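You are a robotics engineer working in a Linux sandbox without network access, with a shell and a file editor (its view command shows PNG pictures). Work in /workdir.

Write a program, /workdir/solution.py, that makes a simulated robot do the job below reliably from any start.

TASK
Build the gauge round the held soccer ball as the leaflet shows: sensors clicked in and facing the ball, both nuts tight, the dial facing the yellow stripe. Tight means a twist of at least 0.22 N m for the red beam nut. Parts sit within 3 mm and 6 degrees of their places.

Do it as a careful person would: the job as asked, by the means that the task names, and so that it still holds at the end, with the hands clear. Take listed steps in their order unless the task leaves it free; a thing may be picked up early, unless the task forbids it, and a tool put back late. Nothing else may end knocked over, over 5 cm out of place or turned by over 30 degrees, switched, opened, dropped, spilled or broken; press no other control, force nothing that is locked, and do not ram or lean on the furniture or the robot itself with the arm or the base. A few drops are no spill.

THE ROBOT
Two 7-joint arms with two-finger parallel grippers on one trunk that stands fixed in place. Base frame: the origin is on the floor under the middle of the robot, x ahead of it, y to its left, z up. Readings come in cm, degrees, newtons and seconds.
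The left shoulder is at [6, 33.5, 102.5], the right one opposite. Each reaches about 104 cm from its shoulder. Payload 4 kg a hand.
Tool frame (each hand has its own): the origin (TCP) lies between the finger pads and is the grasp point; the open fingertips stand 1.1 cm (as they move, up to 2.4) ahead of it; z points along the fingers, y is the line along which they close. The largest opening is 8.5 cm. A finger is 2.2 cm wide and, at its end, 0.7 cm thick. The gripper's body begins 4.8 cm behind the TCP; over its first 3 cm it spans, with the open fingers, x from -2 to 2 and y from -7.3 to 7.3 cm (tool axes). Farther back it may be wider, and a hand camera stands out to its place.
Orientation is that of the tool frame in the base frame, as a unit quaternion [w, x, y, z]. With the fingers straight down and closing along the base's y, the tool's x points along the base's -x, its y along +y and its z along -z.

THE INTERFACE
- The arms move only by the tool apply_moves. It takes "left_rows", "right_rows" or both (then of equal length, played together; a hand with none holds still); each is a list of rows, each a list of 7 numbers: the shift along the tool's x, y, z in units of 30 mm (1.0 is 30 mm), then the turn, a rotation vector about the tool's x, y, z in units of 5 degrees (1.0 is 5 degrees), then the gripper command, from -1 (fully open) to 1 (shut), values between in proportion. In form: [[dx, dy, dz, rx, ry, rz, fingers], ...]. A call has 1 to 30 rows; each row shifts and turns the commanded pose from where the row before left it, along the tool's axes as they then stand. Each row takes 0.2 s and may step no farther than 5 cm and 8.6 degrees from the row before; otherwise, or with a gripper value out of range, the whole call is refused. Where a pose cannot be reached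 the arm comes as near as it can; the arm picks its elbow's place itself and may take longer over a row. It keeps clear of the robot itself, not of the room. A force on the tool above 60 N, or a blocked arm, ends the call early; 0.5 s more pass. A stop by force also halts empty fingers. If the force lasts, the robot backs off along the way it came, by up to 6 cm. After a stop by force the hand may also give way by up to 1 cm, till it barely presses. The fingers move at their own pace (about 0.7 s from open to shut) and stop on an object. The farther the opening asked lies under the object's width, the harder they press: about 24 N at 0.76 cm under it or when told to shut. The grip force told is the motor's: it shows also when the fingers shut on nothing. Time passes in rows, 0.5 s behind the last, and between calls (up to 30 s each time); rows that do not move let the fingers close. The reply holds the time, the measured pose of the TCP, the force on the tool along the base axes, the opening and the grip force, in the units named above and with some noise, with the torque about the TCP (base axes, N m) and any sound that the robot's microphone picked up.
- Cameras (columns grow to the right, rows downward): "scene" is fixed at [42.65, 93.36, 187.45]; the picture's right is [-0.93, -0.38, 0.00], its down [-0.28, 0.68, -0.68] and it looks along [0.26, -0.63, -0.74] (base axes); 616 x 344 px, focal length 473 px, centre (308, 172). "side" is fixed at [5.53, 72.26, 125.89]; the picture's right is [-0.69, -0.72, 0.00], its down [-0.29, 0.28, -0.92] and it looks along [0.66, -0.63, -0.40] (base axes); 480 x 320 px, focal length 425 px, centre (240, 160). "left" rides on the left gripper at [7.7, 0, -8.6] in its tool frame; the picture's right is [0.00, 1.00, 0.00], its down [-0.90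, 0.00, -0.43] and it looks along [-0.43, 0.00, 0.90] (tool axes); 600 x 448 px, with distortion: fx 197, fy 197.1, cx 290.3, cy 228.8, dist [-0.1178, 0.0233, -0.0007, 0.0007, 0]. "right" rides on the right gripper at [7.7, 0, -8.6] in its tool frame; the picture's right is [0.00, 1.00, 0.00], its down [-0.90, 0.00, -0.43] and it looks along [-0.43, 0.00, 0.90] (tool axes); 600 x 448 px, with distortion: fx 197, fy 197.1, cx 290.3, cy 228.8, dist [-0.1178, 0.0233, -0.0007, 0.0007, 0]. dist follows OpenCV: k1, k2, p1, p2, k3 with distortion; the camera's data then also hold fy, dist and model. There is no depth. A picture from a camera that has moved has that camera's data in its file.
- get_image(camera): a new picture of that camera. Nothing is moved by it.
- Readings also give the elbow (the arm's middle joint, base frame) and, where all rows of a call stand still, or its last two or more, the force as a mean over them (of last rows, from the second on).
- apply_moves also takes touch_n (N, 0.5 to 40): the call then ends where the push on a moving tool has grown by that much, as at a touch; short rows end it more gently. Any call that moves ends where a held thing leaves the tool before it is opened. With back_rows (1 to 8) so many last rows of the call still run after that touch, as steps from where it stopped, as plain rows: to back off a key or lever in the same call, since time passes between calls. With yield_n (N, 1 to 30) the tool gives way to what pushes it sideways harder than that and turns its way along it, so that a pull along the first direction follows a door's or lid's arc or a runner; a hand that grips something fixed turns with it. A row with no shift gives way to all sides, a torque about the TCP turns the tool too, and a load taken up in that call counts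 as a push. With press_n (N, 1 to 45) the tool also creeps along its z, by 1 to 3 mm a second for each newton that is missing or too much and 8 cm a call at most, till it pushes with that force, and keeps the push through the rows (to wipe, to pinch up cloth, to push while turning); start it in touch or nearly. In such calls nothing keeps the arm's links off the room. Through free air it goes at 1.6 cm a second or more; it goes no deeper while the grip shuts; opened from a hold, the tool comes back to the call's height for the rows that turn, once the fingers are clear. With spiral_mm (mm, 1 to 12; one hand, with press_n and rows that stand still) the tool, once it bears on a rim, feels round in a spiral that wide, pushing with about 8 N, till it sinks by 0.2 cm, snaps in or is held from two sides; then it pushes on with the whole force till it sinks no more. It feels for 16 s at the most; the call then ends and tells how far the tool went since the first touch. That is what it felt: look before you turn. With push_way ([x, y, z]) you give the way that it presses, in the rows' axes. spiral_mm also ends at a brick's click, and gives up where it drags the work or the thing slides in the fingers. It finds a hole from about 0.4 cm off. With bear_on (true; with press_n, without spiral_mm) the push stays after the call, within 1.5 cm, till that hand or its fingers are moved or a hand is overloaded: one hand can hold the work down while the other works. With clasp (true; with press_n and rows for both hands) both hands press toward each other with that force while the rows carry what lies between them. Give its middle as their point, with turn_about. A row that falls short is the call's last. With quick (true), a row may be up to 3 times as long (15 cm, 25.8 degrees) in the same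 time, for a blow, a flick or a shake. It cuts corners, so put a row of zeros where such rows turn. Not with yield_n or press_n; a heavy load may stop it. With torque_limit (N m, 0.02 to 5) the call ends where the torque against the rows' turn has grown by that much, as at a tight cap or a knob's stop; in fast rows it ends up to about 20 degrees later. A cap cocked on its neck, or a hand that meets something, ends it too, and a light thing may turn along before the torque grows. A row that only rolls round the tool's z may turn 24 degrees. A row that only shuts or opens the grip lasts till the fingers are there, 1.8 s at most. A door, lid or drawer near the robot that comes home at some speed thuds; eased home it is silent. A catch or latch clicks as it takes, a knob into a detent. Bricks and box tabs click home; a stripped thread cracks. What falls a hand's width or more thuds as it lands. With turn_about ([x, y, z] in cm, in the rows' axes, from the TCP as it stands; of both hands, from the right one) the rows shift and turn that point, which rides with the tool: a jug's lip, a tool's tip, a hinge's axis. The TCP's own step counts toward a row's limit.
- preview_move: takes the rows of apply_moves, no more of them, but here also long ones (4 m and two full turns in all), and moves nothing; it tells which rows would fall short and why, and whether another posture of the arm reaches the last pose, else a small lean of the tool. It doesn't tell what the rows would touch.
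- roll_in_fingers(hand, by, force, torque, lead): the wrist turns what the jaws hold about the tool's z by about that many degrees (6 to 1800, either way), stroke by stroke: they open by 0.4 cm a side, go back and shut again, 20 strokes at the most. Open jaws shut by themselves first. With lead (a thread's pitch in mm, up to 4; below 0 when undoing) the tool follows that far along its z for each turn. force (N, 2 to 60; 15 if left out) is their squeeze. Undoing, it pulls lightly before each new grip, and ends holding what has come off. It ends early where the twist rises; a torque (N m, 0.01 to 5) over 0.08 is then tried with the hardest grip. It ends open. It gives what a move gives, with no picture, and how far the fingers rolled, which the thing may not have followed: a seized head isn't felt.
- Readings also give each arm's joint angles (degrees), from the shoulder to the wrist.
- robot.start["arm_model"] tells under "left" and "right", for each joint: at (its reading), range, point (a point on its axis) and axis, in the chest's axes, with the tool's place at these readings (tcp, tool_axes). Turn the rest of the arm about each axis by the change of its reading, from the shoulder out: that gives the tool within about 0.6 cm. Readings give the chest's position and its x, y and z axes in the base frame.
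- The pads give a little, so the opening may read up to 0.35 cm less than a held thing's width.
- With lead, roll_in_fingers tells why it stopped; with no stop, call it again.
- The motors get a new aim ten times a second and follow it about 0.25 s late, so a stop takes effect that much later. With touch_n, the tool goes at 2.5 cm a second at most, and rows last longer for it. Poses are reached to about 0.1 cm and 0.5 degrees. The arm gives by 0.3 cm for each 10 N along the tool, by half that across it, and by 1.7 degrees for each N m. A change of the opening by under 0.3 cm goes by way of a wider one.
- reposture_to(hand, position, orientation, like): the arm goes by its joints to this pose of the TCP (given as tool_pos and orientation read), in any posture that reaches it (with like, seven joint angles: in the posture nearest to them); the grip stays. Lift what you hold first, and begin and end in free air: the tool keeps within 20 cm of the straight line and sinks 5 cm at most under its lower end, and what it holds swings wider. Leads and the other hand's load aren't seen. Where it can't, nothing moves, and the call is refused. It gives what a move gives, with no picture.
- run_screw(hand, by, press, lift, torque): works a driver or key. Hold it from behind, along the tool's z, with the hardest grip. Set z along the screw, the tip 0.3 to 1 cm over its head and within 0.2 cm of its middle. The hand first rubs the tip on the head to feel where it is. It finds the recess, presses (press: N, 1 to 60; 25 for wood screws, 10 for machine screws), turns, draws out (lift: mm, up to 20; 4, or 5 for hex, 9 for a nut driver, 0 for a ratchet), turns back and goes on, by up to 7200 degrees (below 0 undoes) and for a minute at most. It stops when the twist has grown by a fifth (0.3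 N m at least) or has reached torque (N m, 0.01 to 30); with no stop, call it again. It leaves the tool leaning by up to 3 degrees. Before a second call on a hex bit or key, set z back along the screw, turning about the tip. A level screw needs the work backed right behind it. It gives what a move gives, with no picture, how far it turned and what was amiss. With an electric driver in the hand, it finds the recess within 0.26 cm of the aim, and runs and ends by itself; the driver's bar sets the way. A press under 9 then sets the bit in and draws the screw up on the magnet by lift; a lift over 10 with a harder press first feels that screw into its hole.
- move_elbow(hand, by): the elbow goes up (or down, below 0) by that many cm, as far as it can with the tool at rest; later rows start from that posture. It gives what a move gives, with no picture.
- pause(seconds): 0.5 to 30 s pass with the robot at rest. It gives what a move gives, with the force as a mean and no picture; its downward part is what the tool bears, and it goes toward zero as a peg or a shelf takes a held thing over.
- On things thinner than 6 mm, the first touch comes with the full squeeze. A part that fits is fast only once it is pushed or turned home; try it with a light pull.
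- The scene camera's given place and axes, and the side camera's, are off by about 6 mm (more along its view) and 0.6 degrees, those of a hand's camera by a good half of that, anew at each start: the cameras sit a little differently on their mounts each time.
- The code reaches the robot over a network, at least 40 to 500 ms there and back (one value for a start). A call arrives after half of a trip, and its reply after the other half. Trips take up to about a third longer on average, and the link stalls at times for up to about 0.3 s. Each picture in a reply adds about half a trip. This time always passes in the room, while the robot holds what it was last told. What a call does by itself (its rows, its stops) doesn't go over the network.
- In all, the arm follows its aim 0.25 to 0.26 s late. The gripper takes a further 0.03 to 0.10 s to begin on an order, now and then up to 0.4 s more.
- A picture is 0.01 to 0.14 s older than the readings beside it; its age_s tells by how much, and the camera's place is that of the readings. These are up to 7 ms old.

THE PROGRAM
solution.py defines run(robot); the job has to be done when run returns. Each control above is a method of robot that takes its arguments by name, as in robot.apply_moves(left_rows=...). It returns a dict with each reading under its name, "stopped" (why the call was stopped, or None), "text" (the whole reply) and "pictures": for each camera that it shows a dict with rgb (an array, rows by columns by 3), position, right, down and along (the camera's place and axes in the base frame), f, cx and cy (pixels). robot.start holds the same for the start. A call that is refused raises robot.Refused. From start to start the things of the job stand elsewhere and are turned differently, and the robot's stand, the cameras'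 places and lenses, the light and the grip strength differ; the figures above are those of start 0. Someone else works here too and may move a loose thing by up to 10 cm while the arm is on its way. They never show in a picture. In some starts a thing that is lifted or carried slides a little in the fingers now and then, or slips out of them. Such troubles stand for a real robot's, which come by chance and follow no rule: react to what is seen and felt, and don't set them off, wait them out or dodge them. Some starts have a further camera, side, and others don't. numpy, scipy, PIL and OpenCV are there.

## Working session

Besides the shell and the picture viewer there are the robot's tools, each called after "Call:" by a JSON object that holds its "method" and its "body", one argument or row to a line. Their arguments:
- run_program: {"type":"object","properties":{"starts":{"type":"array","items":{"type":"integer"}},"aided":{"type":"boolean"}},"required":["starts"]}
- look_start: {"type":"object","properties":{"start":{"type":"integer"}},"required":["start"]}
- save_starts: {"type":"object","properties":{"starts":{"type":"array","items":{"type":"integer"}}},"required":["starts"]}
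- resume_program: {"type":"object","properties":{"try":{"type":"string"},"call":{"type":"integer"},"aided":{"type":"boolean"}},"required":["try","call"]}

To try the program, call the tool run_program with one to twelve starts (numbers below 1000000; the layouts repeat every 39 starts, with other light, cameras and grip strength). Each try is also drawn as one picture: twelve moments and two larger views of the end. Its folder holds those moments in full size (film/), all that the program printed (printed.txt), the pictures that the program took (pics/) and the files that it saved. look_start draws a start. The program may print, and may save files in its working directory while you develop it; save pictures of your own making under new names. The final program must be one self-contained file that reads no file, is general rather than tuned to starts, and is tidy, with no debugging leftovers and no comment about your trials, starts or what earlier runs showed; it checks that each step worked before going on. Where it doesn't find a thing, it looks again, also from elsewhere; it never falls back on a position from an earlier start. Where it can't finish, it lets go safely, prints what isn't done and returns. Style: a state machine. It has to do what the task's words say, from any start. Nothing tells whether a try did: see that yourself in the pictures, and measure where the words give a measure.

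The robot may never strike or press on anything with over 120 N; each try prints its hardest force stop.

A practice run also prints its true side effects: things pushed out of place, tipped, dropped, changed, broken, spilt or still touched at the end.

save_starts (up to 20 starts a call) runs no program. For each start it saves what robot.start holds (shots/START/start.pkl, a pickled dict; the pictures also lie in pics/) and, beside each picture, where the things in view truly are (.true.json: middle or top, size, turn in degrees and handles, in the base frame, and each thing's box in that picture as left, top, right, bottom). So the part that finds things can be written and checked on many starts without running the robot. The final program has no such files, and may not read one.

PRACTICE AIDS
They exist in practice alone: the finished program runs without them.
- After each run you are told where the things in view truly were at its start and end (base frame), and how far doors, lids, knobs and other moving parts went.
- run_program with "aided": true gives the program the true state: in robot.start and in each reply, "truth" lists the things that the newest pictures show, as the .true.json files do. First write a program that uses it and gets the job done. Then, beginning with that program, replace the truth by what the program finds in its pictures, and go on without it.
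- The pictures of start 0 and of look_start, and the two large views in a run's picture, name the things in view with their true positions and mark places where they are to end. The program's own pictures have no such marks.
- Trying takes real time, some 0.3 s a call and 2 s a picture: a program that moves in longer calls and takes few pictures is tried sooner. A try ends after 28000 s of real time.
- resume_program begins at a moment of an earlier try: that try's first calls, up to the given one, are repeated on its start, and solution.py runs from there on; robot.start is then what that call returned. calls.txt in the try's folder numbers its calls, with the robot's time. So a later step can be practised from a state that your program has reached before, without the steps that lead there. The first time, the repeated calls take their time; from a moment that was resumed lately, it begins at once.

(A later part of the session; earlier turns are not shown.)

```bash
        search.leave_out([solid for solid in self.things(part) if solid[1].prod() < 50 or solid[2] or kind.long])
        rests = [raised(rest, BENCH_TOP) for rest in kind.rests]
        if kind in (SENSOR, DIAL):
            rests.insert(0, shift(*-kind.middle[:2], BLOCK_TOP))
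        match, part.level = search.anywhere(rests[:1]) if part.last_seen is None else None, True
        if not (match and match.sure):
            match = search.anywhere(rests + [raised(rest, PLATE_THICKNESS) for rest in rests])
            leaning = match and search.near(match.pose, propped(kind, match.pose, 2))
            DEV.found(part, match); DEV.found(part, leaning)  # dev
            if leaning and leaning.merit > match.merit + 0.08:
                match, part.level = leaning, False
        DEV.found(part, match)  # dev
        if match and match.sure:
            part.pose = match.pose
            self.place_block()

    def place_block(self):
        """The block stands under the dial, and runs from there to the sensors."""
        standing = {part.kind: part.pose for part in self.parts
                    if part.pose is not None and lean(part.pose) < 15 and abs(part.pose[2, 3] - BLOCK_TOP) < 1}
        if DIAL in standing:
            end = standing[DIAL] @ turn(z=-90)
            if SENSOR in standing:
                x, y, _ = end[:3, 3] - standing[SENSOR][:3, 3]
                end = moved_to(turn(z=math.degrees(math.atan2(y, x))), end[:3, 3])
            self.block = end @ shift(-DIAL_HOLE)

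    def review(self, view):
        """Forgets the loose parts that a view shows to be gone from their places; tells whether there are any."""
        near = [part for part in self.parts if part.pose is not None and not part.built
                and np.linalg.norm(part.middle - view.camera[:3, 3]) < 35]
        gone = [part for part in near if self.search([view], part).fit(part.pose, part.freedom(part.pose)).refuted]
        DEV.review(self, view, near)  # dev
        for part in gone:
            part.forget()
        return bool(gone)

    def free_places(self, part, rest):
        """Poses of one rest in which a part could be set down."""
        kind = part.kind
        yaws = spins(30)[:max(1, 12 // len(kind.alike)) if rest[2, 2] > 0.99 else 12]
        spots = itertools.product((68, 74) if kind.long else (58, 62, 68), range(-54, 40, 7))
        poses = np.array([shift(x, y, BENCH_TOP) @ yaw @ rest for x, y in spots for yaw in yaws])
        poses = poses[on_bench(carry(poses, kind.balls[:, :3]), 2).all(1)]
        return poses[Room([LEAFLET, *self.things(part)], [*self.ball, BALL_RADIUS]).tool_gaps(poses, kind.balls) > 1.5]
E
cat > src/h_job.py <<'E'


# --------------------------------------------------------------------------- the job

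SIDES = {"right": -1, "left": 1}
OVERVIEWS = {"right": [shift(55, -45, 105) @ aim(0, 20), shift(50, -14, 100) @ aim(5, 22)],
             "left": [shift(55, 25, 105) @ aim(0, 20)]}
PARKING = {"right": shift(42, -42, 108) @ aim(0, 25), "left": shift(42, 38, 108) @ aim(0, 25)}
# Where a hand looks from: its place from the base's middle, its yaw and its pitch, for the left side.
CLOSE_LOOKS = [(-16, 17, 14, -10, 22), (-5, 28, 16, -55, 20), (7, 35, 19, 0, 20), (-16, 36, 19, 0, 15)]
FURTHER_LOOKS = [(-22, 0, 17, 0, 25), (10, 30, 20, -35, 40), (-8, 47, 22, -15, 25), (-18, 22, 30, 0, 20)]
LIFT = straight_up(5.0)     # how a part is taken off the bench
PECKS = [(0, 0), (-1, 0), (1, 0), (0, -1), (0, 1), (-1, -1), (1, 1), (-1, 1), (1, -1)]
STROKE = 105                # how far a nut is turned with one grip
NUT_TORQUE = 0.35           # N m
MOST_SETBACKS = 8           # in one step


class Step:
    """One part to be built in; seat is its place in the base's axes."""

    def __init__(self, name, kind, seat):
        self.name, self.kind, self.seat = name, kind, seat
        self.done, self.detours = False, 0


def leaflet():
    """The steps in the leaflet's order."""
    def pair(kind, height, reach=POST_REACH):
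        return [Step(f"{side} {kind.name}", kind, shift(0, sign * reach, height) @ turn(z=-90 * sign))
                for side, sign in SIDES.items()]

    carriers, beam_top = SOCKET_HEIGHT + SPACER_HEIGHT, POST_LENGTH + BEAM_THICKNESS
    return [*pair(POST, 0), *pair(SPACER, SOCKET_HEIGHT), *pair(CARRIER, carriers),
            *pair(SENSOR, carriers + CARRIER_HEIGHT, POST_REACH - SENSOR_REACH),
            Step("beam", BEAM, shift(z=POST_LENGTH) @ turn(z=90)), *pair(NUT, beam_top),
            Step("bush", BUSH, shift(z=beam_top)), Step("dial", DIAL, shift(z=beam_top + FLANGE_HEIGHT))]


class Job:
    """A state machine: each state is a method that returns the next state, or None at the end.

    survey -> next_step -> plan -> approach -> pick -> bring -> put [-> screw] -> release [-> snap]
    -> inspect -> next_step ... -> finish. A Setback leads to recover, and from there to look_round,
    carry_on or next_step; too many of them lead to give_up.
    """

    def __init__(self, robot):
        self.robot, readings = robot, dict(robot.start)
        self.arms = {hand: Arm(robot, hand, readings) for hand in SIDES}
        self.steps = leaflet()
        self.bench = Bench([step.kind for step in self.steps])
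        self.step = self.part = self.arm = self.move = None
        self.final = False      # whether the move under way ends in the part's seat
        self.setbacks = 0

    def run(self):
        state = self.survey
        state = DEV.begin(self, state)  # dev
        while state:
            try:
                DEV.enter(self, state)  # dev
                state = state()
            except (Setback, self.robot.Refused) as trouble:
                print(f"{self.step.name if self.step else 'survey'}: {trouble}")
                LOG("SETBACK", trouble)  # dev
                self.setbacks += 1
                state = self.recover if self.setbacks <= MOST_SETBACKS else self.give_up

    # ----------------------------------------------------------------------- getting about

    def room(self, arm):
        """What one arm has to keep clear of, the other arm included."""
        return self.bench.room(balls=[ball for other in self.arms.values() if other is not arm for ball in other.bulk()])

    def park(self, arm):
        if apart(arm.aimed, PARKING[arm.hand])[0] > 1:
            arm.go(PARKING[arm.hand], self.room(arm))

    def make_room_for(self, arm):
        for other in self.arms.values():
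            if other is not arm:
                self.park(other)

    def look_from(self, arm, tool):
        arm.go(tool, self.room(arm))
        return arm.look()

    def lookouts(self, arm, looks):
        sign, middle = SIDES[arm.hand], shift(*self.bench.base[:3, 3])
        return [middle @ shift(x, sign * y, z) @ aim(sign * yaw, pitch) for x, y, z, yaw, pitch in looks]

    # ----------------------------------------------------------------------- seats

    @property
    def seat(self):
        return self.bench.base @ self.step.seat

    def loose_parts(self):
        """The parts that could serve for this step; one that is already on the seat is the only one."""
        loose = [part for part in self.bench.parts if part.kind is self.step.kind and not part.built and part.pose is not None]
        return [part for part in loose if self.on_seat(part)] or loose

    def on_seat(self, part):
        """Whether a part is in its seat or on the way into it."""
        x, y, z = part.middle - carry(self.seat, part.kind.middle)
        return math.hypot(x, y) < 1.2 and -1 < z < part.kind.hover and lean(part.pose) < 20

    def is_home(self, part):
        if part.kind in (SENSOR, NUT):
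            return part.fast and self.on_seat(part)
        x, y, z = part.middle - carry(self.seat, part.kind.middle)
        angle = lean(part.pose) if part.kind is BUSH else min(apart(part.pose @ like, self.seat)[1] for like in part.kind.alike)
        return math.hypot(x, y) < 0.6 and abs(z) < 0.4 and angle < 4.5

    def target(self, part):
        """The part's seat. The fingers hold a sensor and the bush too low to take them all the way home."""
        kind, room = part.kind, self.bench.room(part)
        if kind is SENSOR:
            side = np.sign(self.step.seat[1, 3])
            pose = self.seat @ shift(z=0.55) @ turn(y=-2) @ turn(z=-2 * side)      # leaning away from the ball
            lead = np.array([[0, 0, kind.hover - 0.55], [-2.5, -0.3 * side, 3.5]]) @ self.bench.base[:3, :3].T
            return Site(pose, lead, room, cramped=True)
        short = 0.5 if kind is BUSH else 0
        return Site(raised(self.seat, short), straight_up(kind.hover - short), room, STROKE if kind is NUT else 0)

    def source(self, part, target):
        """Where a part is taken from. One that sits badly in its seat is drawn out the way it went in."""
        if not self.on_seat(part):
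            return Site(part.pose, LIFT, target.room)
        out = max((part.pose - target.poses[0])[2, 3], 0)
        return Site(part.pose, target.lead - out * UP, target.room, target.stroke, target.cramped)

    # ----------------------------------------------------------------------- states: finding things

    def survey(self):
        """Finds the base, with it how the two hand cameras really sit, and then the parts."""
        self.bench.base, views = None, []
        for hand, arm in self.arms.items():
            aside = shift(*DICE.normal(0, min(self.setbacks, 2), 3))
            own = [self.look_from(arm, aside @ tool) for tool in OVERVIEWS[hand]]
            arm.lens.wood = wood_tint(own)
            views += own
        self.bench.base = find_stripe(views)
        if self.bench.base is None:
            raise Setback("the yellow stripe is not to be seen")
        for arm in self.arms.values():
            views += [self.look_from(arm, aside @ tool) for tool in self.lookouts(arm, CLOSE_LOOKS)]
            if arm.hand == "right":
                self.park(arm)
        base = calibrate(views, self.bench.base)
        if base is None:
            raise Setback("the base does not fit its pictures")
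        self.bench.base, self.setbacks = base, 0
        for part in self.bench.parts:
            self.bench.find(part, views)
        return self.look_round

    def look_round(self):
        """Looks for the parts that are not known, from one place after another, the likeliest first."""
        bench = self.bench
        lost = [part for part in bench.parts if part.pose is None]
        if not lost:
            return self.next_step
        place = next((part.last_seen for part in lost if part.last_seen is not None), bench.ball)
        lookouts = [(arm, tool) for arm in self.arms.values() for tool in self.lookouts(arm, CLOSE_LOOKS + FURTHER_LOOKS)]
        lookouts.sort(key=lambda lookout: np.linalg.norm((carry(lookout[1], np.array([5, 0, 5])) - place)[:2]))
        lookouts.sort(key=lambda lookout, first=lookouts[0][0]: lookout[0] is not first)
        views = []
        for arm, tool in lookouts:
            if bench.room().tool_gaps(tool[None], gripper_balls(WIDEST))[0] < 2:
                continue
            self.make_room_for(arm)
            if arm.asked_opening < WIDEST:
                arm.open_to(WIDEST)
            try:
                views.append(self.look_from(arm, tool))
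            except NoWay:
                continue
            if len(views) > 1:
                self.seek(lost, views[-4:])
            if all(part.pose is not None for part in lost):
                break
        return self.next_step

    def seek(self, parts, views):
        for part in parts:
            if part.pose is None and part is self.part and self.final and not self.step.done:
                match = self.bench.search(views, part).near(self.seat, propped(part.kind, self.seat))
                DEV.found(part, match)  # dev
                if match.sure:
                    part.pose, part.level = match.pose, False
            if part.pose is None:
                self.bench.find(part, views)

    def next_step(self):
        self.step = next((step for step in self.steps if not step.done), None)
        if self.step is None:
            return self.finish
        parts = self.loose_parts()
        if not parts:
            self.setbacks += 2
            raise Setback("the part is not to be seen")
        if self.is_home(parts[0]):
            parts[0].built = self.step.done = True
            parts[0].pose, self.setbacks = self.seat, 0
            return self.next_step
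        if parts[0] is self.part and self.part.kind is SENSOR and self.on_seat(self.part) and self.setbacks < 2:
            return self.snap
        return self.plan

    # ----------------------------------------------------------------------- states: planning

    def plan(self):
        """Chooses the part, the arm and the grip; a part is set down between where none will do."""
        for self.final, moves in self.choices():
            moves.sort(key=lambda move: move.cost + 0.5 * self.setbacks * DICE.random())
            self.move = next((move for move in moves[:10] if move.route()), None)
            if self.move:
                self.part, self.arm = self.move.part, self.move.arm
                self.step.detours += not self.final
                LOG("plan", self.final, moves.index(self.move), self.arm.hand, self.move.cost, self.move.strain, desc(self.move.take.tool), self.move.take.opening, "->", desc(self.move.leave.tool), self.move.leave.opening)  # dev
                return self.approach
        raise Setback("there is no way to take it to its place")

    def choices(self):
        """Lists of moves, from the plainest on, and whether they end in the seat."""
        parts = self.loose_parts()
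        yield True, [move for part in parts for move in self.direct_moves(part)]
        for rest in self.step.kind.rests if self.step.detours < 6 else ():
            yield False, [move for part in parts for move in self.detours(part, rest)]

    def direct_moves(self, part):
        moves, site = [], self.target(part)
        for arm in self.arms.values():
            target = Options(part.kind, site, arm.chain)
            source = Options(part.kind, self.source(part, site), arm.chain, np.isfinite(target.least))
            moves += moves_between(arm, part, source, target)
        for move in moves:
            move.cost += apart(part.pose, self.seat)[0] / 25
        return moves

    def detours(self, part, rest):
        """Moves to a place from which another grip or the other arm can take the part to its seat."""
        kind, target = part.kind, self.target(part)
        source, stop = self.source(part, target), Site(self.bench.free_places(part, rest), LIFT, target.room)
        if not len(stop.poses):
            return []
        legs = {}
        for arm, site in itertools.product(self.arms.values(), (source, target)):
            there = Options(kind, site, arm.chain)
            here = Options(kind, stop, arm.chain, there.cheapest_grips(14))
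            legs[arm, site] = there, (here.by_pose() + there.least + kind.grips[2]).min(1)
        places = stop.poses[:, :3, 3]
        way = np.linalg.norm(places - part.pose[:3, 3], axis=1) + np.linalg.norm(places - self.seat[:3, 3], axis=1)
        totals = [(legs[first, source][1][i] + legs[second, target][1][i] + way[i] / 40, first, second, i)
                  for first, second in itertools.product(self.arms.values(), repeat=2) for i in range(len(places))]
        for _, first, second, i in sorted((total for total in totals if total[0] < np.inf), key=lambda total: total[0])[:8]:
            both = []
            for arm, site in ((first, source), (second, target)):
                there = legs[arm, site][0]
                here = Options(kind, Site(stop.poses[i], LIFT, stop.room), arm.chain, there.cheapest_grips(14))
                both.append(moves_between(arm, part, *((there, here) if site is source else (here, there))))
            if both[0] and any(move.route() for move in sorted(both[1], key=lambda move: move.cost)[:3]):
                for move in both[0]:
                    move.cost += min(onward.cost for onward in both[1]) + way[i] / 40
                return both[0]
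        return []

    # ----------------------------------------------------------------------- states: moving a part

    def approach(self):
        """Brings the open hand before the part and looks whether all is still as planned."""
        arm, part, take = self.arm, self.part, self.move.take
        self.make_room_for(arm)
        arm.open_to(take.opening)
        arm.go(take.back, self.room(arm), self.move.path, self.move.postures, self.move.strain)
        view = arm.look()
        search = self.bench.search([view], part)
        match = search.near(take.part, part.freedom(take.part))
        DEV.match("approach", match, take.part, part.kind)  # dev
        if not match.sure:
            part.forget()
        elif part.kind is DIAL and search.face_shows(match.pose) < -1:
            part.pose = match.pose @ turn(z=180)
            raise Setback("it faces the other way")
        else:
            part.pose = match.pose
            part.views.append(view)
        if self.bench.review(view) or part.pose is None:
            raise Setback("something has been moved")
        distance, angle = apart(part.pose @ take.grip, take.tool)
        if distance > 0.8 or angle > 6:
            raise Setback("it lies otherwise than planned for")
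        return self.pick

    def pick(self):
        """Puts the fingers round the part, looks once more, and grips."""
        arm, part, take = self.arm, self.part, self.move.take
        tool = part.pose @ take.grip
        if arm.glide(tool @ inverse(take.tool) @ take.back, tool, touch_n=6):
            part.forget()
            raise Setback("the fingers met something on their way to it")
        view, freedom = arm.look(), part.freedom(part.pose)
        DEV.match("alone", self.bench.search([view], part).fit(part.pose, freedom), part.pose, part.kind)  # dev
        if self.bench.search([view], part).fit(part.pose, freedom).refuted:
            part.forget()
            raise Setback("it is not between the fingers")
        DEV.match("between", self.bench.search([*part.views[-2:], view], part).fit(part.pose, freedom), part.pose, part.kind)  # dev
        part.pose = self.bench.search([*part.views[-2:], view], part).fit(part.pose, freedom).pose
        tool = part.pose @ take.grip
        if apart(arm.tool, tool)[0] > 0.15:
            arm.aimed = arm.tool
            arm.glide(tool, step=0.3, touch_n=6)
        arm.open_to(0)
        if not arm.grips(self.move.width):
            arm.open_to(take.opening)
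            part.forget()
            raise Setback("the fingers did not close on it")
        if part.kind is NUT and self.on_seat(part):
            self.move.leave = take
        # The pads centre the part and square it up; what is left is a shift and a turn between them.
        miss = inverse(arm.tool) @ tool
        arm.held = shift(miss[0, 3], 0, miss[2, 3]) @ turn(y=rotation_vector(miss)[1]) @ inverse(take.grip)
        arm.load, arm.width, arm.heard_snap, part.pose, part.views = part, self.move.width, False, None, []
        return self.screw if self.move.leave is take else self.bring

    def bring(self):
        arm, take = self.arm, self.move.take
        lead = [shift(*offset) @ arm.aimed for offset in take.site.lead]
        lead[-1] = between(lead[-2] if len(lead) > 1 else arm.aimed, lead[-1], 0.85)
        arm.fly([*along([arm.aimed, *lead, take.top], 1.3)[1:], *self.move.rows])
        return self.put

    def check_hold(self):
        """Looks how the part sits in the fingers, and takes note if it has slid."""
        arm, kind = self.arm, self.part.kind
        if not arm.grips(arm.width):
            raise Setback("it has left the fingers")
        view = arm.look()
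        search, pose = self.bench.search([view], self.part), view.tool @ arm.held
        for scale in (1, 3):
            match = search.near(pose, Freedom([0.3 * scale, 0.03, 0.3 * scale, 0.3, 4 * scale, 0.3],
                                              inverse(arm.held)[:3, 3], view.tool))
            DEV.match("hold", match, pose, kind, view.tool)  # dev
            if match.sure:
                distance, angle = apart(view.tool, match.pose @ inverse(arm.held))
                if distance > 0.2 or angle > 1.5:
                    arm.held = inverse(view.tool) @ match.pose
                return

    def holding_at(self, offset):
        """The tool's pose that holds the part at a shift from where it is to be left."""
        return shift(*offset) @ self.move.leave.part @ inverse(self.arm.held)

    def height(self):
        """How far the held part is over its seat, or over the place where it is to be set down."""
        middle, goal = self.part.kind.middle, self.seat if self.final else self.move.leave.part
        return (carry(self.arm.tool @ self.arm.held, middle) - carry(goal, middle))[2]

    def lower(self, rim):
        """Lowers the part straight down till it bears, slowly near the rim and near the end."""
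        arm, site = self.arm, self.move.leave.site
        start = self.height()
        heights, end = [start], (site.poses[0] - self.seat)[2, 3] if site.cramped else -1.2
        while heights[-1] > end:
            slow = abs(heights[-1] - rim) < 1.2 or heights[-1] < 1.2
            heights.append(max(heights[-1] - (0.2 if slow else 0.5), end))
        arm.play([raised(arm.aimed, height - start) for height in heights[1:]], touch_n=5)
        LOG("height", self.height())  # dev
        if not arm.grips(arm.width):
            raise Setback("it has left the fingers")

    def put(self):
        """Lowers the part into its place by touch; where it bears on the rim, tries a little to each side."""
        arm, kind, leave = self.arm, self.part.kind, self.move.leave
        self.check_hold()
        lead = leave.site.lead
        distance, angle = apart(self.holding_at(lead[-1]), leave.top)
        if distance > 0.8 or angle > 5:
            return self.carry_on
        if arm.glide(*map(self.holding_at, lead[::-1]), step=1.0, **({"touch_n": 5} if leave.site.cramped else {})):
            raise Setback("the hand met something over the place")
        arm.aimed = arm.tool
        if not self.final:
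            self.lower(0)
            return self.release
        inside, above = max(0.7 * kind.rim, kind.rim - 1.5, kind.home), self.holding_at(lead[0])
        for x, y in np.array(PECKS) * (0.2 if leave.site.cramped else 0.3):
            arm.glide_freely(raised(arm.aimed, min(0.8, (above - arm.aimed)[2, 3])), step=0.5)
            arm.glide_freely(moved_to(above, np.r_[above[:2, 3] + [x, y], arm.aimed[2, 3]]), step=0.5)
            self.lower(kind.rim)
            if self.height() < inside:
                return self.sink
        arm.glide_freely(raised(arm.aimed, 0.8), moved_to(above, np.r_[above[:2, 3], arm.aimed[2, 3] + 0.8]), step=0.5)
        self.lower(kind.rim)
        return self.sink

    def sink(self):
        """Takes the part the rest of the way home; where it sticks, feels round for the way on."""
        arm, kind, spirals = self.arm, self.part.kind, 0
        while self.height() > kind.home:
            before = self.height()
            self.lower(kind.rim)
            if self.height() > before - 0.15:
                if spirals == 2:
                    raise Setback("it does not go into its place")
                spirals += 1
                arm.play([arm.aimed] * 3, spiral_mm=5, **arm.pressing(6 if kind is SENSOR else 12))
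                LOG("height", self.height())  # dev
        return self.screw if kind is NUT else self.release

    def screw(self):
        """Runs a nut down its stud, stroke by stroke, and tightens it."""
        arm, part, opening = self.arm, self.part, self.move.leave.opening
        axis, start = carry(arm.tool @ arm.held, part.kind.middle), raised(arm.tool, min(0.3 - self.height(), 0))
        part.pose, part.level, arm.load = self.seat, False, None      # the stud keeps it from here on

        def turned(tool, angles):
            return [shift(*axis) @ turn(z=-angle) @ shift(*-axis) @ tool for angle in angles]

        def swing_back():
            angle = apart(start, arm.aimed)[1]
            rows = [arm.aimed, *turned(start, np.linspace(angle, 0, 2 + int(angle / 8))[1:])]
            arm.play(rows, [opening] * len(rows))
            arm.aimed = arm.tool

        def tighten():
            swing_back()
            arm.play([start, start], [opening, 0])
            for angle in range(3, STROKE, 3):
                arm.play(turned(start, [angle] * 3))
                LOG("tighten", angle, "twist", arm.twist(axis))  # dev
                if arm.twist(axis) > NUT_TORQUE:
                    return True
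                if angle > 12 and arm.twist(axis) < 0.06:
                    return False
            return False

        arm.play(turned(arm.aimed, np.linspace(5, STROKE, 21)), torque_limit=0.25, **arm.pressing(5))
        for _ in range(40):
            swing_back()
            rows = [start, start, *turned(start, np.linspace(7.5, STROKE, 14))]
            stopped = arm.play(rows, [opening] + [arm.width - 0.45] * (len(rows) - 1), torque_limit=0.15)
            _ % 4 == 0 and DEV.nut(self)  # dev
            if not arm.grips(arm.width):
                part.forget()
                raise Setback("it has left its stud")
            if stopped and tighten():
                part.fast = True
                swing_back()
                return self.release
        arm.open_to(opening)
        raise Setback("it does not get tight")

    def release(self):
        arm, part, leave = self.arm, self.part, self.move.leave
        tool = arm.tool
        arm.open_to(leave.opening)
        part.pose, part.level, arm.load = self.seat if self.final else leave.part, not self.final, None
        arm.glide_freely(shift(*(leave.back - leave.tool)[:3, 3]) @ tool, step=1.0 if leave.site.cramped else 2.0)
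        return self.snap if leave.site.cramped else self.inspect

    def snap(self):
        """Presses a sensor home with the edge of the shut fingertips, till it clicks."""
        arm, side = self.arm, np.sign(self.step.seat[1, 3])
        camera_up = self.move.leave.tool[2, 0] > 0
        top = moved_to(self.bench.base, carry(self.seat, np.array([0.1, 0, SENSOR_HEIGHT])))
        tool = top @ aim(6 * side, 45, camera_up) @ shift(1.1 if camera_up else -1.1, 0, -fingertip(0))
        self.make_room_for(arm)
        arm.open_to(0)
        arm.go(raised(tool, 2), self.room(arm))
        for force in (6, 12, 18):
            touched = arm.glide(raised(tool, -0.8), step=0.25, touch_n=force)
            height = (arm.tool - tool)[2, 3]
            LOG("snap", arm.heard_snap, height)  # dev
            arm.glide_freely(raised(tool, 2))
            self.part.fast = arm.heard_snap or bool(touched and force > 15 and abs(height) < 0.15)
            if self.part.fast:
                break
        arm.glide_freely(arm.aimed @ shift(z=-4))
        if not self.part.fast:
            self.part.forget()
            raise Setback("it does not click")
        return self.inspect

    def inspect(self):
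        """Looks whether the part is where it was left."""
        part, view = self.part, self.arm.look()
        match = self.bench.search([view], part).near(part.pose, part.freedom(part.pose))
        DEV.match("inspect", match, part.pose, part.kind)  # dev
        if not match.sure:
            part.forget()
            raise Setback("it is not to be seen where it was left")
        part.pose, part.views = match.pose, [view]
        if self.final and not self.is_home(part):
            raise Setback("it does not sit as it should")
        return self.next_step

    # ----------------------------------------------------------------------- states: mishaps and the end

    def free_hands(self):
        """Takes note of a lost load, and draws the empty hands out of tight places."""
        for arm in self.arms.values():
            if arm.load and not arm.grips(arm.width):
                arm.load.forget(arm.tool[:3, 3])
                arm.load = None
                if arm.opening > 0.3:
                    arm.open_to(arm.opening + 1)
            if not arm.load:
                arm.back_out(self.bench.room())

    def recover(self):
        self.free_hands()
        if self.step is None and not any(part.pose is not None for part in self.bench.parts):
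            return self.survey
        return self.carry_on if self.arm and self.arm.load else self.look_round

    def carry_on(self):
        """With the part still in the fingers, finds a new way to its seat, or else to a free place."""
        arm, part, leave = self.arm, self.part, self.move.leave
        arm.aimed = arm.tool
        x, y, z = (arm.tool - self.holding_at(leave.site.lead[0]))[:3, 3]
        if math.hypot(x, y) < 1.5 and z < 0:
            arm.glide_freely(raised(arm.aimed, -z), step=1.0)
        self.check_hold()
        room = self.bench.room(part)
        sites = [(True, self.target(part))] if self.final and self.setbacks < 3 else []
        sites += [(False, Site(self.bench.free_places(part, rest), LIFT, room)) for rest in part.kind.rests]
        for final, site in sites:
            options = Options(part.kind, site, arm.chain, grips=(inverse(arm.held)[None], np.array([arm.width]), np.zeros(1)))
            options.costs += np.linalg.norm(options.parts[:, :3, 3] - arm.tool[:3, 3], axis=1) / 40
            for stance in options.stances(0, 6):
                if stance.settle(arm.chain, True):
                    arm.go(stance.top, self.room(arm), stance.path(True), stance.postures, stance.strain)
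                    self.final, self.move.leave = final, stance
                    return self.put
        raise Setback("there is no place to put it")

    def give_up(self):
        """Sets down what is held, and ends."""
        try:
            self.free_hands()
            if self.arm and self.arm.load:
                self.carry_on()
                self.lower(0)
                self.release()
        except (Setback, self.robot.Refused) as trouble:
            print(f"letting go: {trouble}")
        return self.finish

    def finish(self):
        """Takes the hands away and tells what is left undone."""
        for arm in self.arms.values():
            try:
                self.park(arm)
            except (Setback, self.robot.Refused) as trouble:
                print(f"parking: {trouble}")
        undone = [step.name for step in self.steps if not step.done]
        print("Not done: " + ", ".join(undone) if undone else "The gauge is built.")


def run(robot):
    Job(robot).run()
E
cat > e1.py <<'E'
from ed import *
sub('src/g_arm.py','''class Arm:''','''class NoWay(Setback):
    """An arm finds no clear way to a pose."""


class Arm:''')
sub('src/g_arm.py','raise Setback(f"the {self.hand} arm finds no way','raise NoWay(f"the {self.hand} arm finds no way')
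sub('devhead.py','sum(t.part is not None for t in job.steps)','sum(t.done for t in job.steps)')
cut('devhead.py','    def fill(s,job):','    def match(','''    def fill(s,job):
        import tools
        T=true_parts(tools.truth(s.start%39))
        for K,p in T:
            next(q for q in job.bench.parts if q.kind is K and q.pose is None).pose=p
        job.bench.place_block()
    def found(s,part,m):
        if m is None: return LOG('  found',part.kind.name,None)
        c=carry(m.pose,CENTRE[part.kind.name]); tr=''
        T=[t for t in s.truth or [] if t['name']==NAMES[part.kind.name]]
        if T: t=min(T,key=lambda t:np.linalg.norm(t['centre']-c)); tr='true %s tilt %s'%(t['centre'],t.get('tilt'))
        LOG('  found',part.kind.name,c.round(1),'lean %.0f yaw %.0f sup %.2f n %d sc %.2f'%(lean(m.pose),np.degrees(np.arctan2(m.pose[1,0],m.pose[0,0])),m.support,m.count,m.score),tr)
    def review(s,bench,view,near):
        o=[]
        for p in near:
            m=bench.search([view],p).fit(p.pose,p.freedom(p.pose))
            if m.samples>=40 and m.merit<.45: o.append('%s %d %.2f %.2f'%(p.kind.name,m.samples,m.support,m.score))
        if o: LOG('  review',' | '.join(o))
''')
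sub('fake.py','S.HANDS','S.SIDES',99)
cut('fake.py','class M:','S.LOG.picture','''class M:
    def __init__(s,p): s.pose=p; s.sure=True; s.refuted=False; s.support=s.score=s.merit=1; s.count=s.samples=99
S.Search.__init__=lambda *a,**k:None; S.Search.near=S.Search.fit=lambda s,p,f:M(p); S.Search.face_shows=lambda *a:1
S.find_stripe=lambda v:S.shift(71.83,-9.81,75.2); S.calibrate=lambda v,b:b; S.wood_tint=lambda v:np.zeros(3)
def find(s,part,views):
    if part is s.parts[0]: S.DEV.fill(job)
S.Bench.find=find
''')
cut('fake.py','        if \'torque_limit\' in k:','        for h in S.SIDES:\n            T=s.C[h].forward(s.q[h][None])[0][0]\n            for r in k','''        if k.get('torque_limit')==.15:
            s.k=getattr(s,'k',0)+1
            if s.k%2==0: s.w[job.arm.hand]=3.3; return dict(s.reply(),stopped='torque')
''')
sub('fake.py',"h+'_wrist_torque':[0,0,0]","h+'_wrist_torque':[0,0,.5]")
sub('fake.py',"'text':'',","'text':'snap',")
sub('fake.py',"s.w[h]=8.54*(1-r[6])/2 if r[6]<1 else job.move.width*(S.LOG.tag[-4:]!='snap')","""s.w[h]=8.54*(1-r[6])/2 if r[6]<1 else job.move.width*(S.LOG.tag[-4:]!='snap')
                if S.LOG.tag[-5:]=='screw': s.w[h]=max(s.w[h],3.3)
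                if 'touch_n' in k and S.LOG.tag[-3:] in ('put','ink') and (T@job.arm.held-job.move.leave.part)[2,3]<0.05+.7*(job.part.kind is S.NUT and job.final): return dict(s.reply(),stopped='touch')""")
E
PYTHONPATH=. python3 e1.py; python3 build.py dev; export OPENBLAS_NUM_THREADS=1; (timeout 500 python3 fake.py 0 > f0.txt 2>&1 & timeout 500 python3 fake.py 7 > f1.txt 2>&1; wait); grep -hE "^plan|SETB|SHORT|robot time|Error|line [0-9]|built|Not done" f0.txt f1.txt | cut -c1-200
```

```text
SHORT [[ -34.426   52.923  -88.149   87.331 -126.402  -30.133  179.172]]
SHORT [[ -34.069   57.974  -92.127   84.125 -127.674  -35.108  186.816]]
SHORT [[ -33.214   62.339  -95.517   80.487 -129.151  -40.237  194.199]]
SHORT [[ -31.971   66.015  -98.392   76.405 -130.734  -45.495  201.269]]
SHORT [[ -30.4     69.035 -100.812   71.858 -132.341  -50.886  208.014]]
SHORT [[ -28.526   71.447 -102.821   66.806 -133.901  -56.434  214.455]]
SHORT [[ -26.344   73.305 -104.454   61.181 -135.357  -62.18   220.64 ]]
SHORT [[ -23.82    74.653 -105.74    54.87  -136.652  -68.184  226.648]]
SHORT [[ -20.87    75.523 -106.691   47.665 -137.727  -74.545  232.596]]
SHORT [[ -17.321   75.914 -107.299   39.158 -138.494  -81.446  238.687]]
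SHORT [[ -15.946   75.929 -107.42    35.894 -138.654  -83.925  240.812]]
SHORT [[ -15.946   75.929 -107.42    35.894 -138.654  -83.925  240.812]]
SHORT [[ -15.946   75.929 -107.42    35.894 -138.654  -83.925  240.812]]
SHORT [[ -15.946   75.929 -107.42    35.894 -138.654  -83.925  240.812]]
SHORT [[ -16.256   76.396 -107.353   36.694 -138.56   -83.4    240.843]]
SHORT [[ -16.553   76.861 -107.281   37.464 -138.461  -82.889  240.885]]
SHORT [[ -16.837   77.324 -107.205   38.204 -138.358  -82.39   240.937]]
SHORT [[ -17.108   77.784 -107.125   38.916 -138.249  -81.904  240.998]]
SHORT [[ -17.369   78.241 -107.041   39.601 -138.137  -81.43   241.069]]
SHORT [[ -17.618   78.697 -106.953   40.26  -138.021  -80.966  241.148]]
SHORT [[ -17.715   78.879 -106.917   40.517 -137.973  -80.784  241.182]]
SHORT [[ -17.811   79.061 -106.881   40.77  -137.925  -80.603  241.217]]
SHORT [[ -17.904   79.242 -106.844   41.019 -137.876  -80.424  241.254]]
SHORT [[ -17.996   79.423 -106.806   41.265 -137.827  -80.247  241.292]]
SHORT [[ -18.087   79.604 -106.768   41.507 -137.777  -80.071  241.331]]
SHORT [[ -18.176   79.784 -106.729   41.745 -137.727  -79.897  241.371]]
SHORT [[ -18.264   79.964 -106.69    41.979 -137.677  -79.725  241.413]]
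SHORT [[ -18.35    80.144 -106.651   42.211 -137.625  -79.554  241.455]]
SHORT [[ -18.435   80.324 -106.611   42.438 -137.574  -79.384  241.499]]
SHORT [[ -18.519   80.504 -106.57    42.662 -137.522  -79.216  241.545]]
SHORT [[ -18.601   80.683 -106.529   42.883 -137.469  -79.05   241.591]]
SHORT [[ -18.682   80.862 -106.488   43.101 -137.416  -78.885  241.638]]
SHORT [[ -18.878   81.309 -106.383   43.63  -137.282  -78.478  241.762]]
SHORT [[ -19.066   81.754 -106.276   44.139 -137.146  -78.08   241.892]]
SHORT [[ -19.247   82.199 -106.167   44.629 -137.008  -77.691  242.029]]
SHORT [[ -19.421   82.642 -106.055   45.1   -136.867  -77.31   242.173]]
SHORT [[ -19.587   83.084 -105.942   45.552 -136.725  -76.937  242.323]]
SHORT [[ -19.747   83.525 -105.827   45.987 -136.581  -76.571  242.479]]
SHORT [[ -19.9     83.965 -105.711   46.404 -136.436  -76.214  242.641]]
SHORT [[ -20.046   84.404 -105.593   46.803 -136.289  -75.863  242.81 ]]
SHORT [[ -20.187   84.843 -105.473   47.186 -136.141  -75.52   242.984]]
SHORT [[ -20.321   85.28  -105.353   47.552 -135.992  -75.185  243.165]]
SHORT [[ -20.45    85.717 -105.231   47.902 -135.841  -74.856  243.351]]
SHORT [[ -20.573   86.153 -105.109   48.236 -135.691  -74.534  243.543]]
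SHORT [[ -20.69    86.588 -104.986   48.554 -135.539  -74.219  243.74 ]]
SHORT [[ -20.802   87.023 -104.862   48.856 -135.387  -73.91   243.944]]
SHORT [[ -20.908   87.457 -104.738   49.144 -135.234  -73.608  244.153]]
SHORT [[ -21.009   87.89  -104.613   49.416 -135.081  -73.312  244.367]]
SHORT [[ -21.105   88.322 -104.488   49.673 -134.928  -73.023  244.588]]
SHORT [[ -21.196   88.754 -104.363   49.915 -134.775  -72.74   244.813]]
SHORT [[ -21.283   89.186 -104.237   50.143 -134.621  -72.463  245.045]]
SHORT [[ -21.364   89.616 -104.112   50.356 -134.468  -72.193  245.282]]
SHORT [[ -21.44    90.046 -103.987   50.555 -134.315  -71.928  245.524]]
SHORT [[ -21.512   90.476 -103.862   50.739 -134.162  -71.669  245.772]]
SHORT [[ -21.579   90.905 -103.738   50.91  -134.01   -71.417  246.025]]
SHORT [[ -21.642   91.333 -103.614   51.066 -133.859  -71.17   246.284]]
SHORT [[ -21.699   91.761 -103.491   51.209 -133.707  -70.929  246.549]]
SHORT [[ -21.753   92.188 -103.369   51.338 -133.557  -70.694  246.819]]
SHORT [[ -21.802   92.614 -103.247   51.453 -133.408  -70.464  247.094]]
SHORT [[ -21.846   93.04  -103.127   51.554 -133.259  -70.241  247.376]]
SHORT [[ -21.886   93.466 -103.007   51.641 -133.112  -70.023  247.662]]
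SHORT [[ -21.901   93.636 -102.96    51.673 -133.053  -69.937  247.779]]
SHORT [[ -21.915   93.806 -102.913   51.702 -132.995  -69.852  247.896]]
SHORT [[ -21.928   93.975 -102.866   51.729 -132.936  -69.768  248.014]]
SHORT [[ -21.941   94.145 -102.819   51.753 -132.878  -69.685  248.133]]
SHORT [[ -21.953   94.315 -102.772   51.776 -132.82   -69.603  248.253]]
SHORT [[ -21.953   94.315 -102.772   51.776 -132.82   -69.603  248.253]]
SHORT [[ -23.25    93.541 -103.276   51.362 -133.389  -71.442  248.607]]
SHORT [[ -24.456   92.752 -103.791   50.727 -133.968  -73.366  249.033]]
SHORT [[ -25.57    91.946 -104.311   49.865 -134.55   -75.377  249.528]]
SHORT [[ -26.584   91.119 -104.828   48.767 -135.128  -77.476  250.094]]
SHORT [[ -32.388   89.801 -103.252   59.9   -133.939  -71.045  240.847]]
SHORT [[ -38.173   87.239 -101.354   70.46  -132.486  -64.708  230.674]]
SHORT [[ -42.567   84.269  -99.769   78.109 -131.305  -60.006  222.275]]
SHORT [[ -47.211   80.024  -98.093   85.788 -130.104  -55.259  212.788]]
SHORT [[ -51.474   75.081  -96.722   92.342 -129.222  -51.275  203.699]]
SHORT [[ -54.924   70.426  -95.885   97.164 -128.823  -48.49   196.329]]
SHORT [[ -58.831   64.707  -95.432  101.93  -128.859  -46.046  188.354]]
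SHORT [[ -62.748   58.89   -95.649  105.821 -129.516  -44.532  181.201]]
SHORT [[ -66.227   53.986  -96.435  108.491 -130.592  -44.011  175.802]]
Not done: right sensor, left sensor, beam, right nut, left nut, bush, dial
robot time 337.8514785432629 cpu 152.948927858
plan True 0 right 5.33 0.10 p[ 82.  -38.7  80.3] yaw61 pitch50 camup 5.80 -> p[69.8  7.7 86.5] yaw-0 pitch50 camup 5.80
plan False 0 right 8.54 0.01 p[ 71.  -53.   77.2] yaw-115 pitch20 camup 6.20 -> p[ 56.4 -18.1  77.2] yaw-30 pitch20 camup 6.20
plan True 0 right 5.26 2.19 p[ 56.1 -17.9  76.7] yaw-30 pitch60 camup 6.20 -> p[ 71.8 -28.1  88.9] yaw90 pitch60 camup 6.20
plan False 0 right 6.94 0.02 p[ 67.9 -39.1  77.4] yaw93 pitch10 camup 6.20 -> p[56.7  2.  77.4] yaw180 pitch10 camup 6.20
plan True 0 left 3.45 0.18 p[55.9  2.  76.8] yaw0 pitch60 camup 6.20 -> p[71.8  8.3 89. ] yaw-90 pitch60 camup 6.20
SETBACK there is no way to take it to its place
SETBACK there is no way to take it to its place
SETBACK there is no way to take it to its place
SETBACK there is no way to take it to its place
SETBACK there is no way to take it to its place
SETBACK there is no way to take it to its place
SETBACK there is no way to take it to its place
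SETBACK there is no way to take it to its place
SETBACK there is no way to take it to its place
The gauge is built.
robot time 634.1089298762666 cpu 130.690587652
plan True 0 left 4.55 0.14 p[73.2 16.5 76.9] yaw-132 pitch0 camdown 4.80 -> p[ 70.4 -27.3  87.2] yaw-0 pitch90 camup 4.80
plan True 0 left 3.43 0.30 p[74.3 25.6 76.9] yaw-126 pitch0 camdown 4.80 -> p[70.4  7.7 87.2] yaw-0 pitch90 camup 4.80
plan True 0 right 4.18 0.14 p[ 79.6 -47.5  80.3] yaw30 pitch50 camup 5.80 -> p[ 69.8 -27.3  86.5] yaw-0 pitch50 camup 5.80
plan True 0 right 4.52 0.42 p[ 77.9 -38.2  79.2] yaw64 pitch60 camup 5.80 -> p[71.2  7.7 85.4] yaw-0 pitch60 camup 5.80
plan False 0 right 8.15 0.00 p[ 66.5 -52.5  77.2] yaw-92 pitch20 camup 6.20 -> p[ 56.4 -18.1  77.2] yaw-30 pitch20 camup 6.20
plan True 0 right 5.24 2.58 p[ 56.1 -17.9  76.7] yaw-30 pitch60 camup 6.20 -> p[ 71.8 -28.1  88.9] yaw90 pitch60 camup 6.20
plan False 0 right 6.24 0.17 p[ 66.7 -36.6  77.2] yaw70 pitch20 camup 6.20 -> p[62.  16.9 77.2] yaw90 pitch20 camup 6.20
plan True 0 left 2.71 0.01 p[62.  18.1 76.8] yaw-90 pitch60 camup 6.20 -> p[71.8  8.3 89. ] yaw-90 pitch60 camup 6.20
plan True 0 right 6.96 0.72 p[ 59.5 -40.   82.2] yaw178 pitch25 camup 4.20 -> p[ 70.1 -23.2  93.4] yaw6 pitch25 camup 2.80
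SETBACK the right arm finds no way to its next place
plan True 0 right 6.96 0.72 p[ 59.5 -40.   82.2] yaw178 pitch25 camup 4.20 -> p[ 70.1 -23.2  93.4] yaw6 pitch25 camup 2.80
SETBACK the right arm finds no way to its next place
plan True 0 right 6.96 0.71 p[ 59.5 -40.   82.2] yaw178 pitch25 camup 4.20 -> p[ 70.1 -23.2  93.4] yaw6 pitch25 camup 2.80
SETBACK the right arm finds no way to its next place
plan True 0 right 6.96 0.68 p[ 59.5 -40.   82.2] yaw178 pitch25 camup 4.20 -> p[ 70.1 -23.2  93.4] yaw6 pitch25 camup 2.80
SETBACK the right arm finds no way to its next place
plan True 0 right 7.44 0.14 p[ 59.5 -40.   82.2] yaw178 pitch25 camdown 4.20 -> p[ 70.1 -23.2  93.4] yaw6 pitch25 camdown 2.80
plan True 0 right 6.22 0.06 p[ 55.7 -45.3  82.2] yaw-2 pitch30 camup 4.20 -> p[70.1  3.6 93.4] yaw-5 pitch30 camup 2.80
plan True 0 left 5.86 0.41 p[76.3 36.5 76.6] yaw-4 pitch55 camup 4.80 -> p[ 71.8  -8.7 105.6] yaw-90 pitch55 camup 4.80
plan True 0 right 5.83 1.07 p[ 58.3 -30.7  77.2] yaw76 pitch20 camup 5.20 -> p[ 71.7 -27.5 107.8] yaw60 pitch20 camup 5.20
plan True 0 left 6.00 0.27 p[55.6 12.  77.2] yaw19 pitch30 camup 5.20 -> p[ 71.5   7.5 107.8] yaw30 pitch30 camup 5.20
plan True 0 left 5.32 0.00 p[59.1 -1.1 77.3] yaw-88 pitch60 camup 4.40 -> p[ 71.5  -8.5 107. ] yaw-75 pitch60 camup 4.40
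plan True 0 right 3.97 0.03 p[ 56.7 -52.   83.4] yaw-2 pitch30 camup 7.40 -> p[ 71.3  -9.8 110.8] yaw0 pitch30 camup 7.40
```

```bash
cd /workdir; grep -vE "^SHORT" /tmp/f_start0/log.txt 2>/dev/null | head -2; awk '/^==/{t=$0} /^SHORT/{if(t!=l){print t; print $0; l=t}}' f0.txt | cut -c1-160; grep -n -B12 -m1 SHORT f0.txt | cut -c1-200
```

```text
1:SHORT [[ -34.426   52.923  -88.149   87.331 -126.402  -30.133  179.172]]
```

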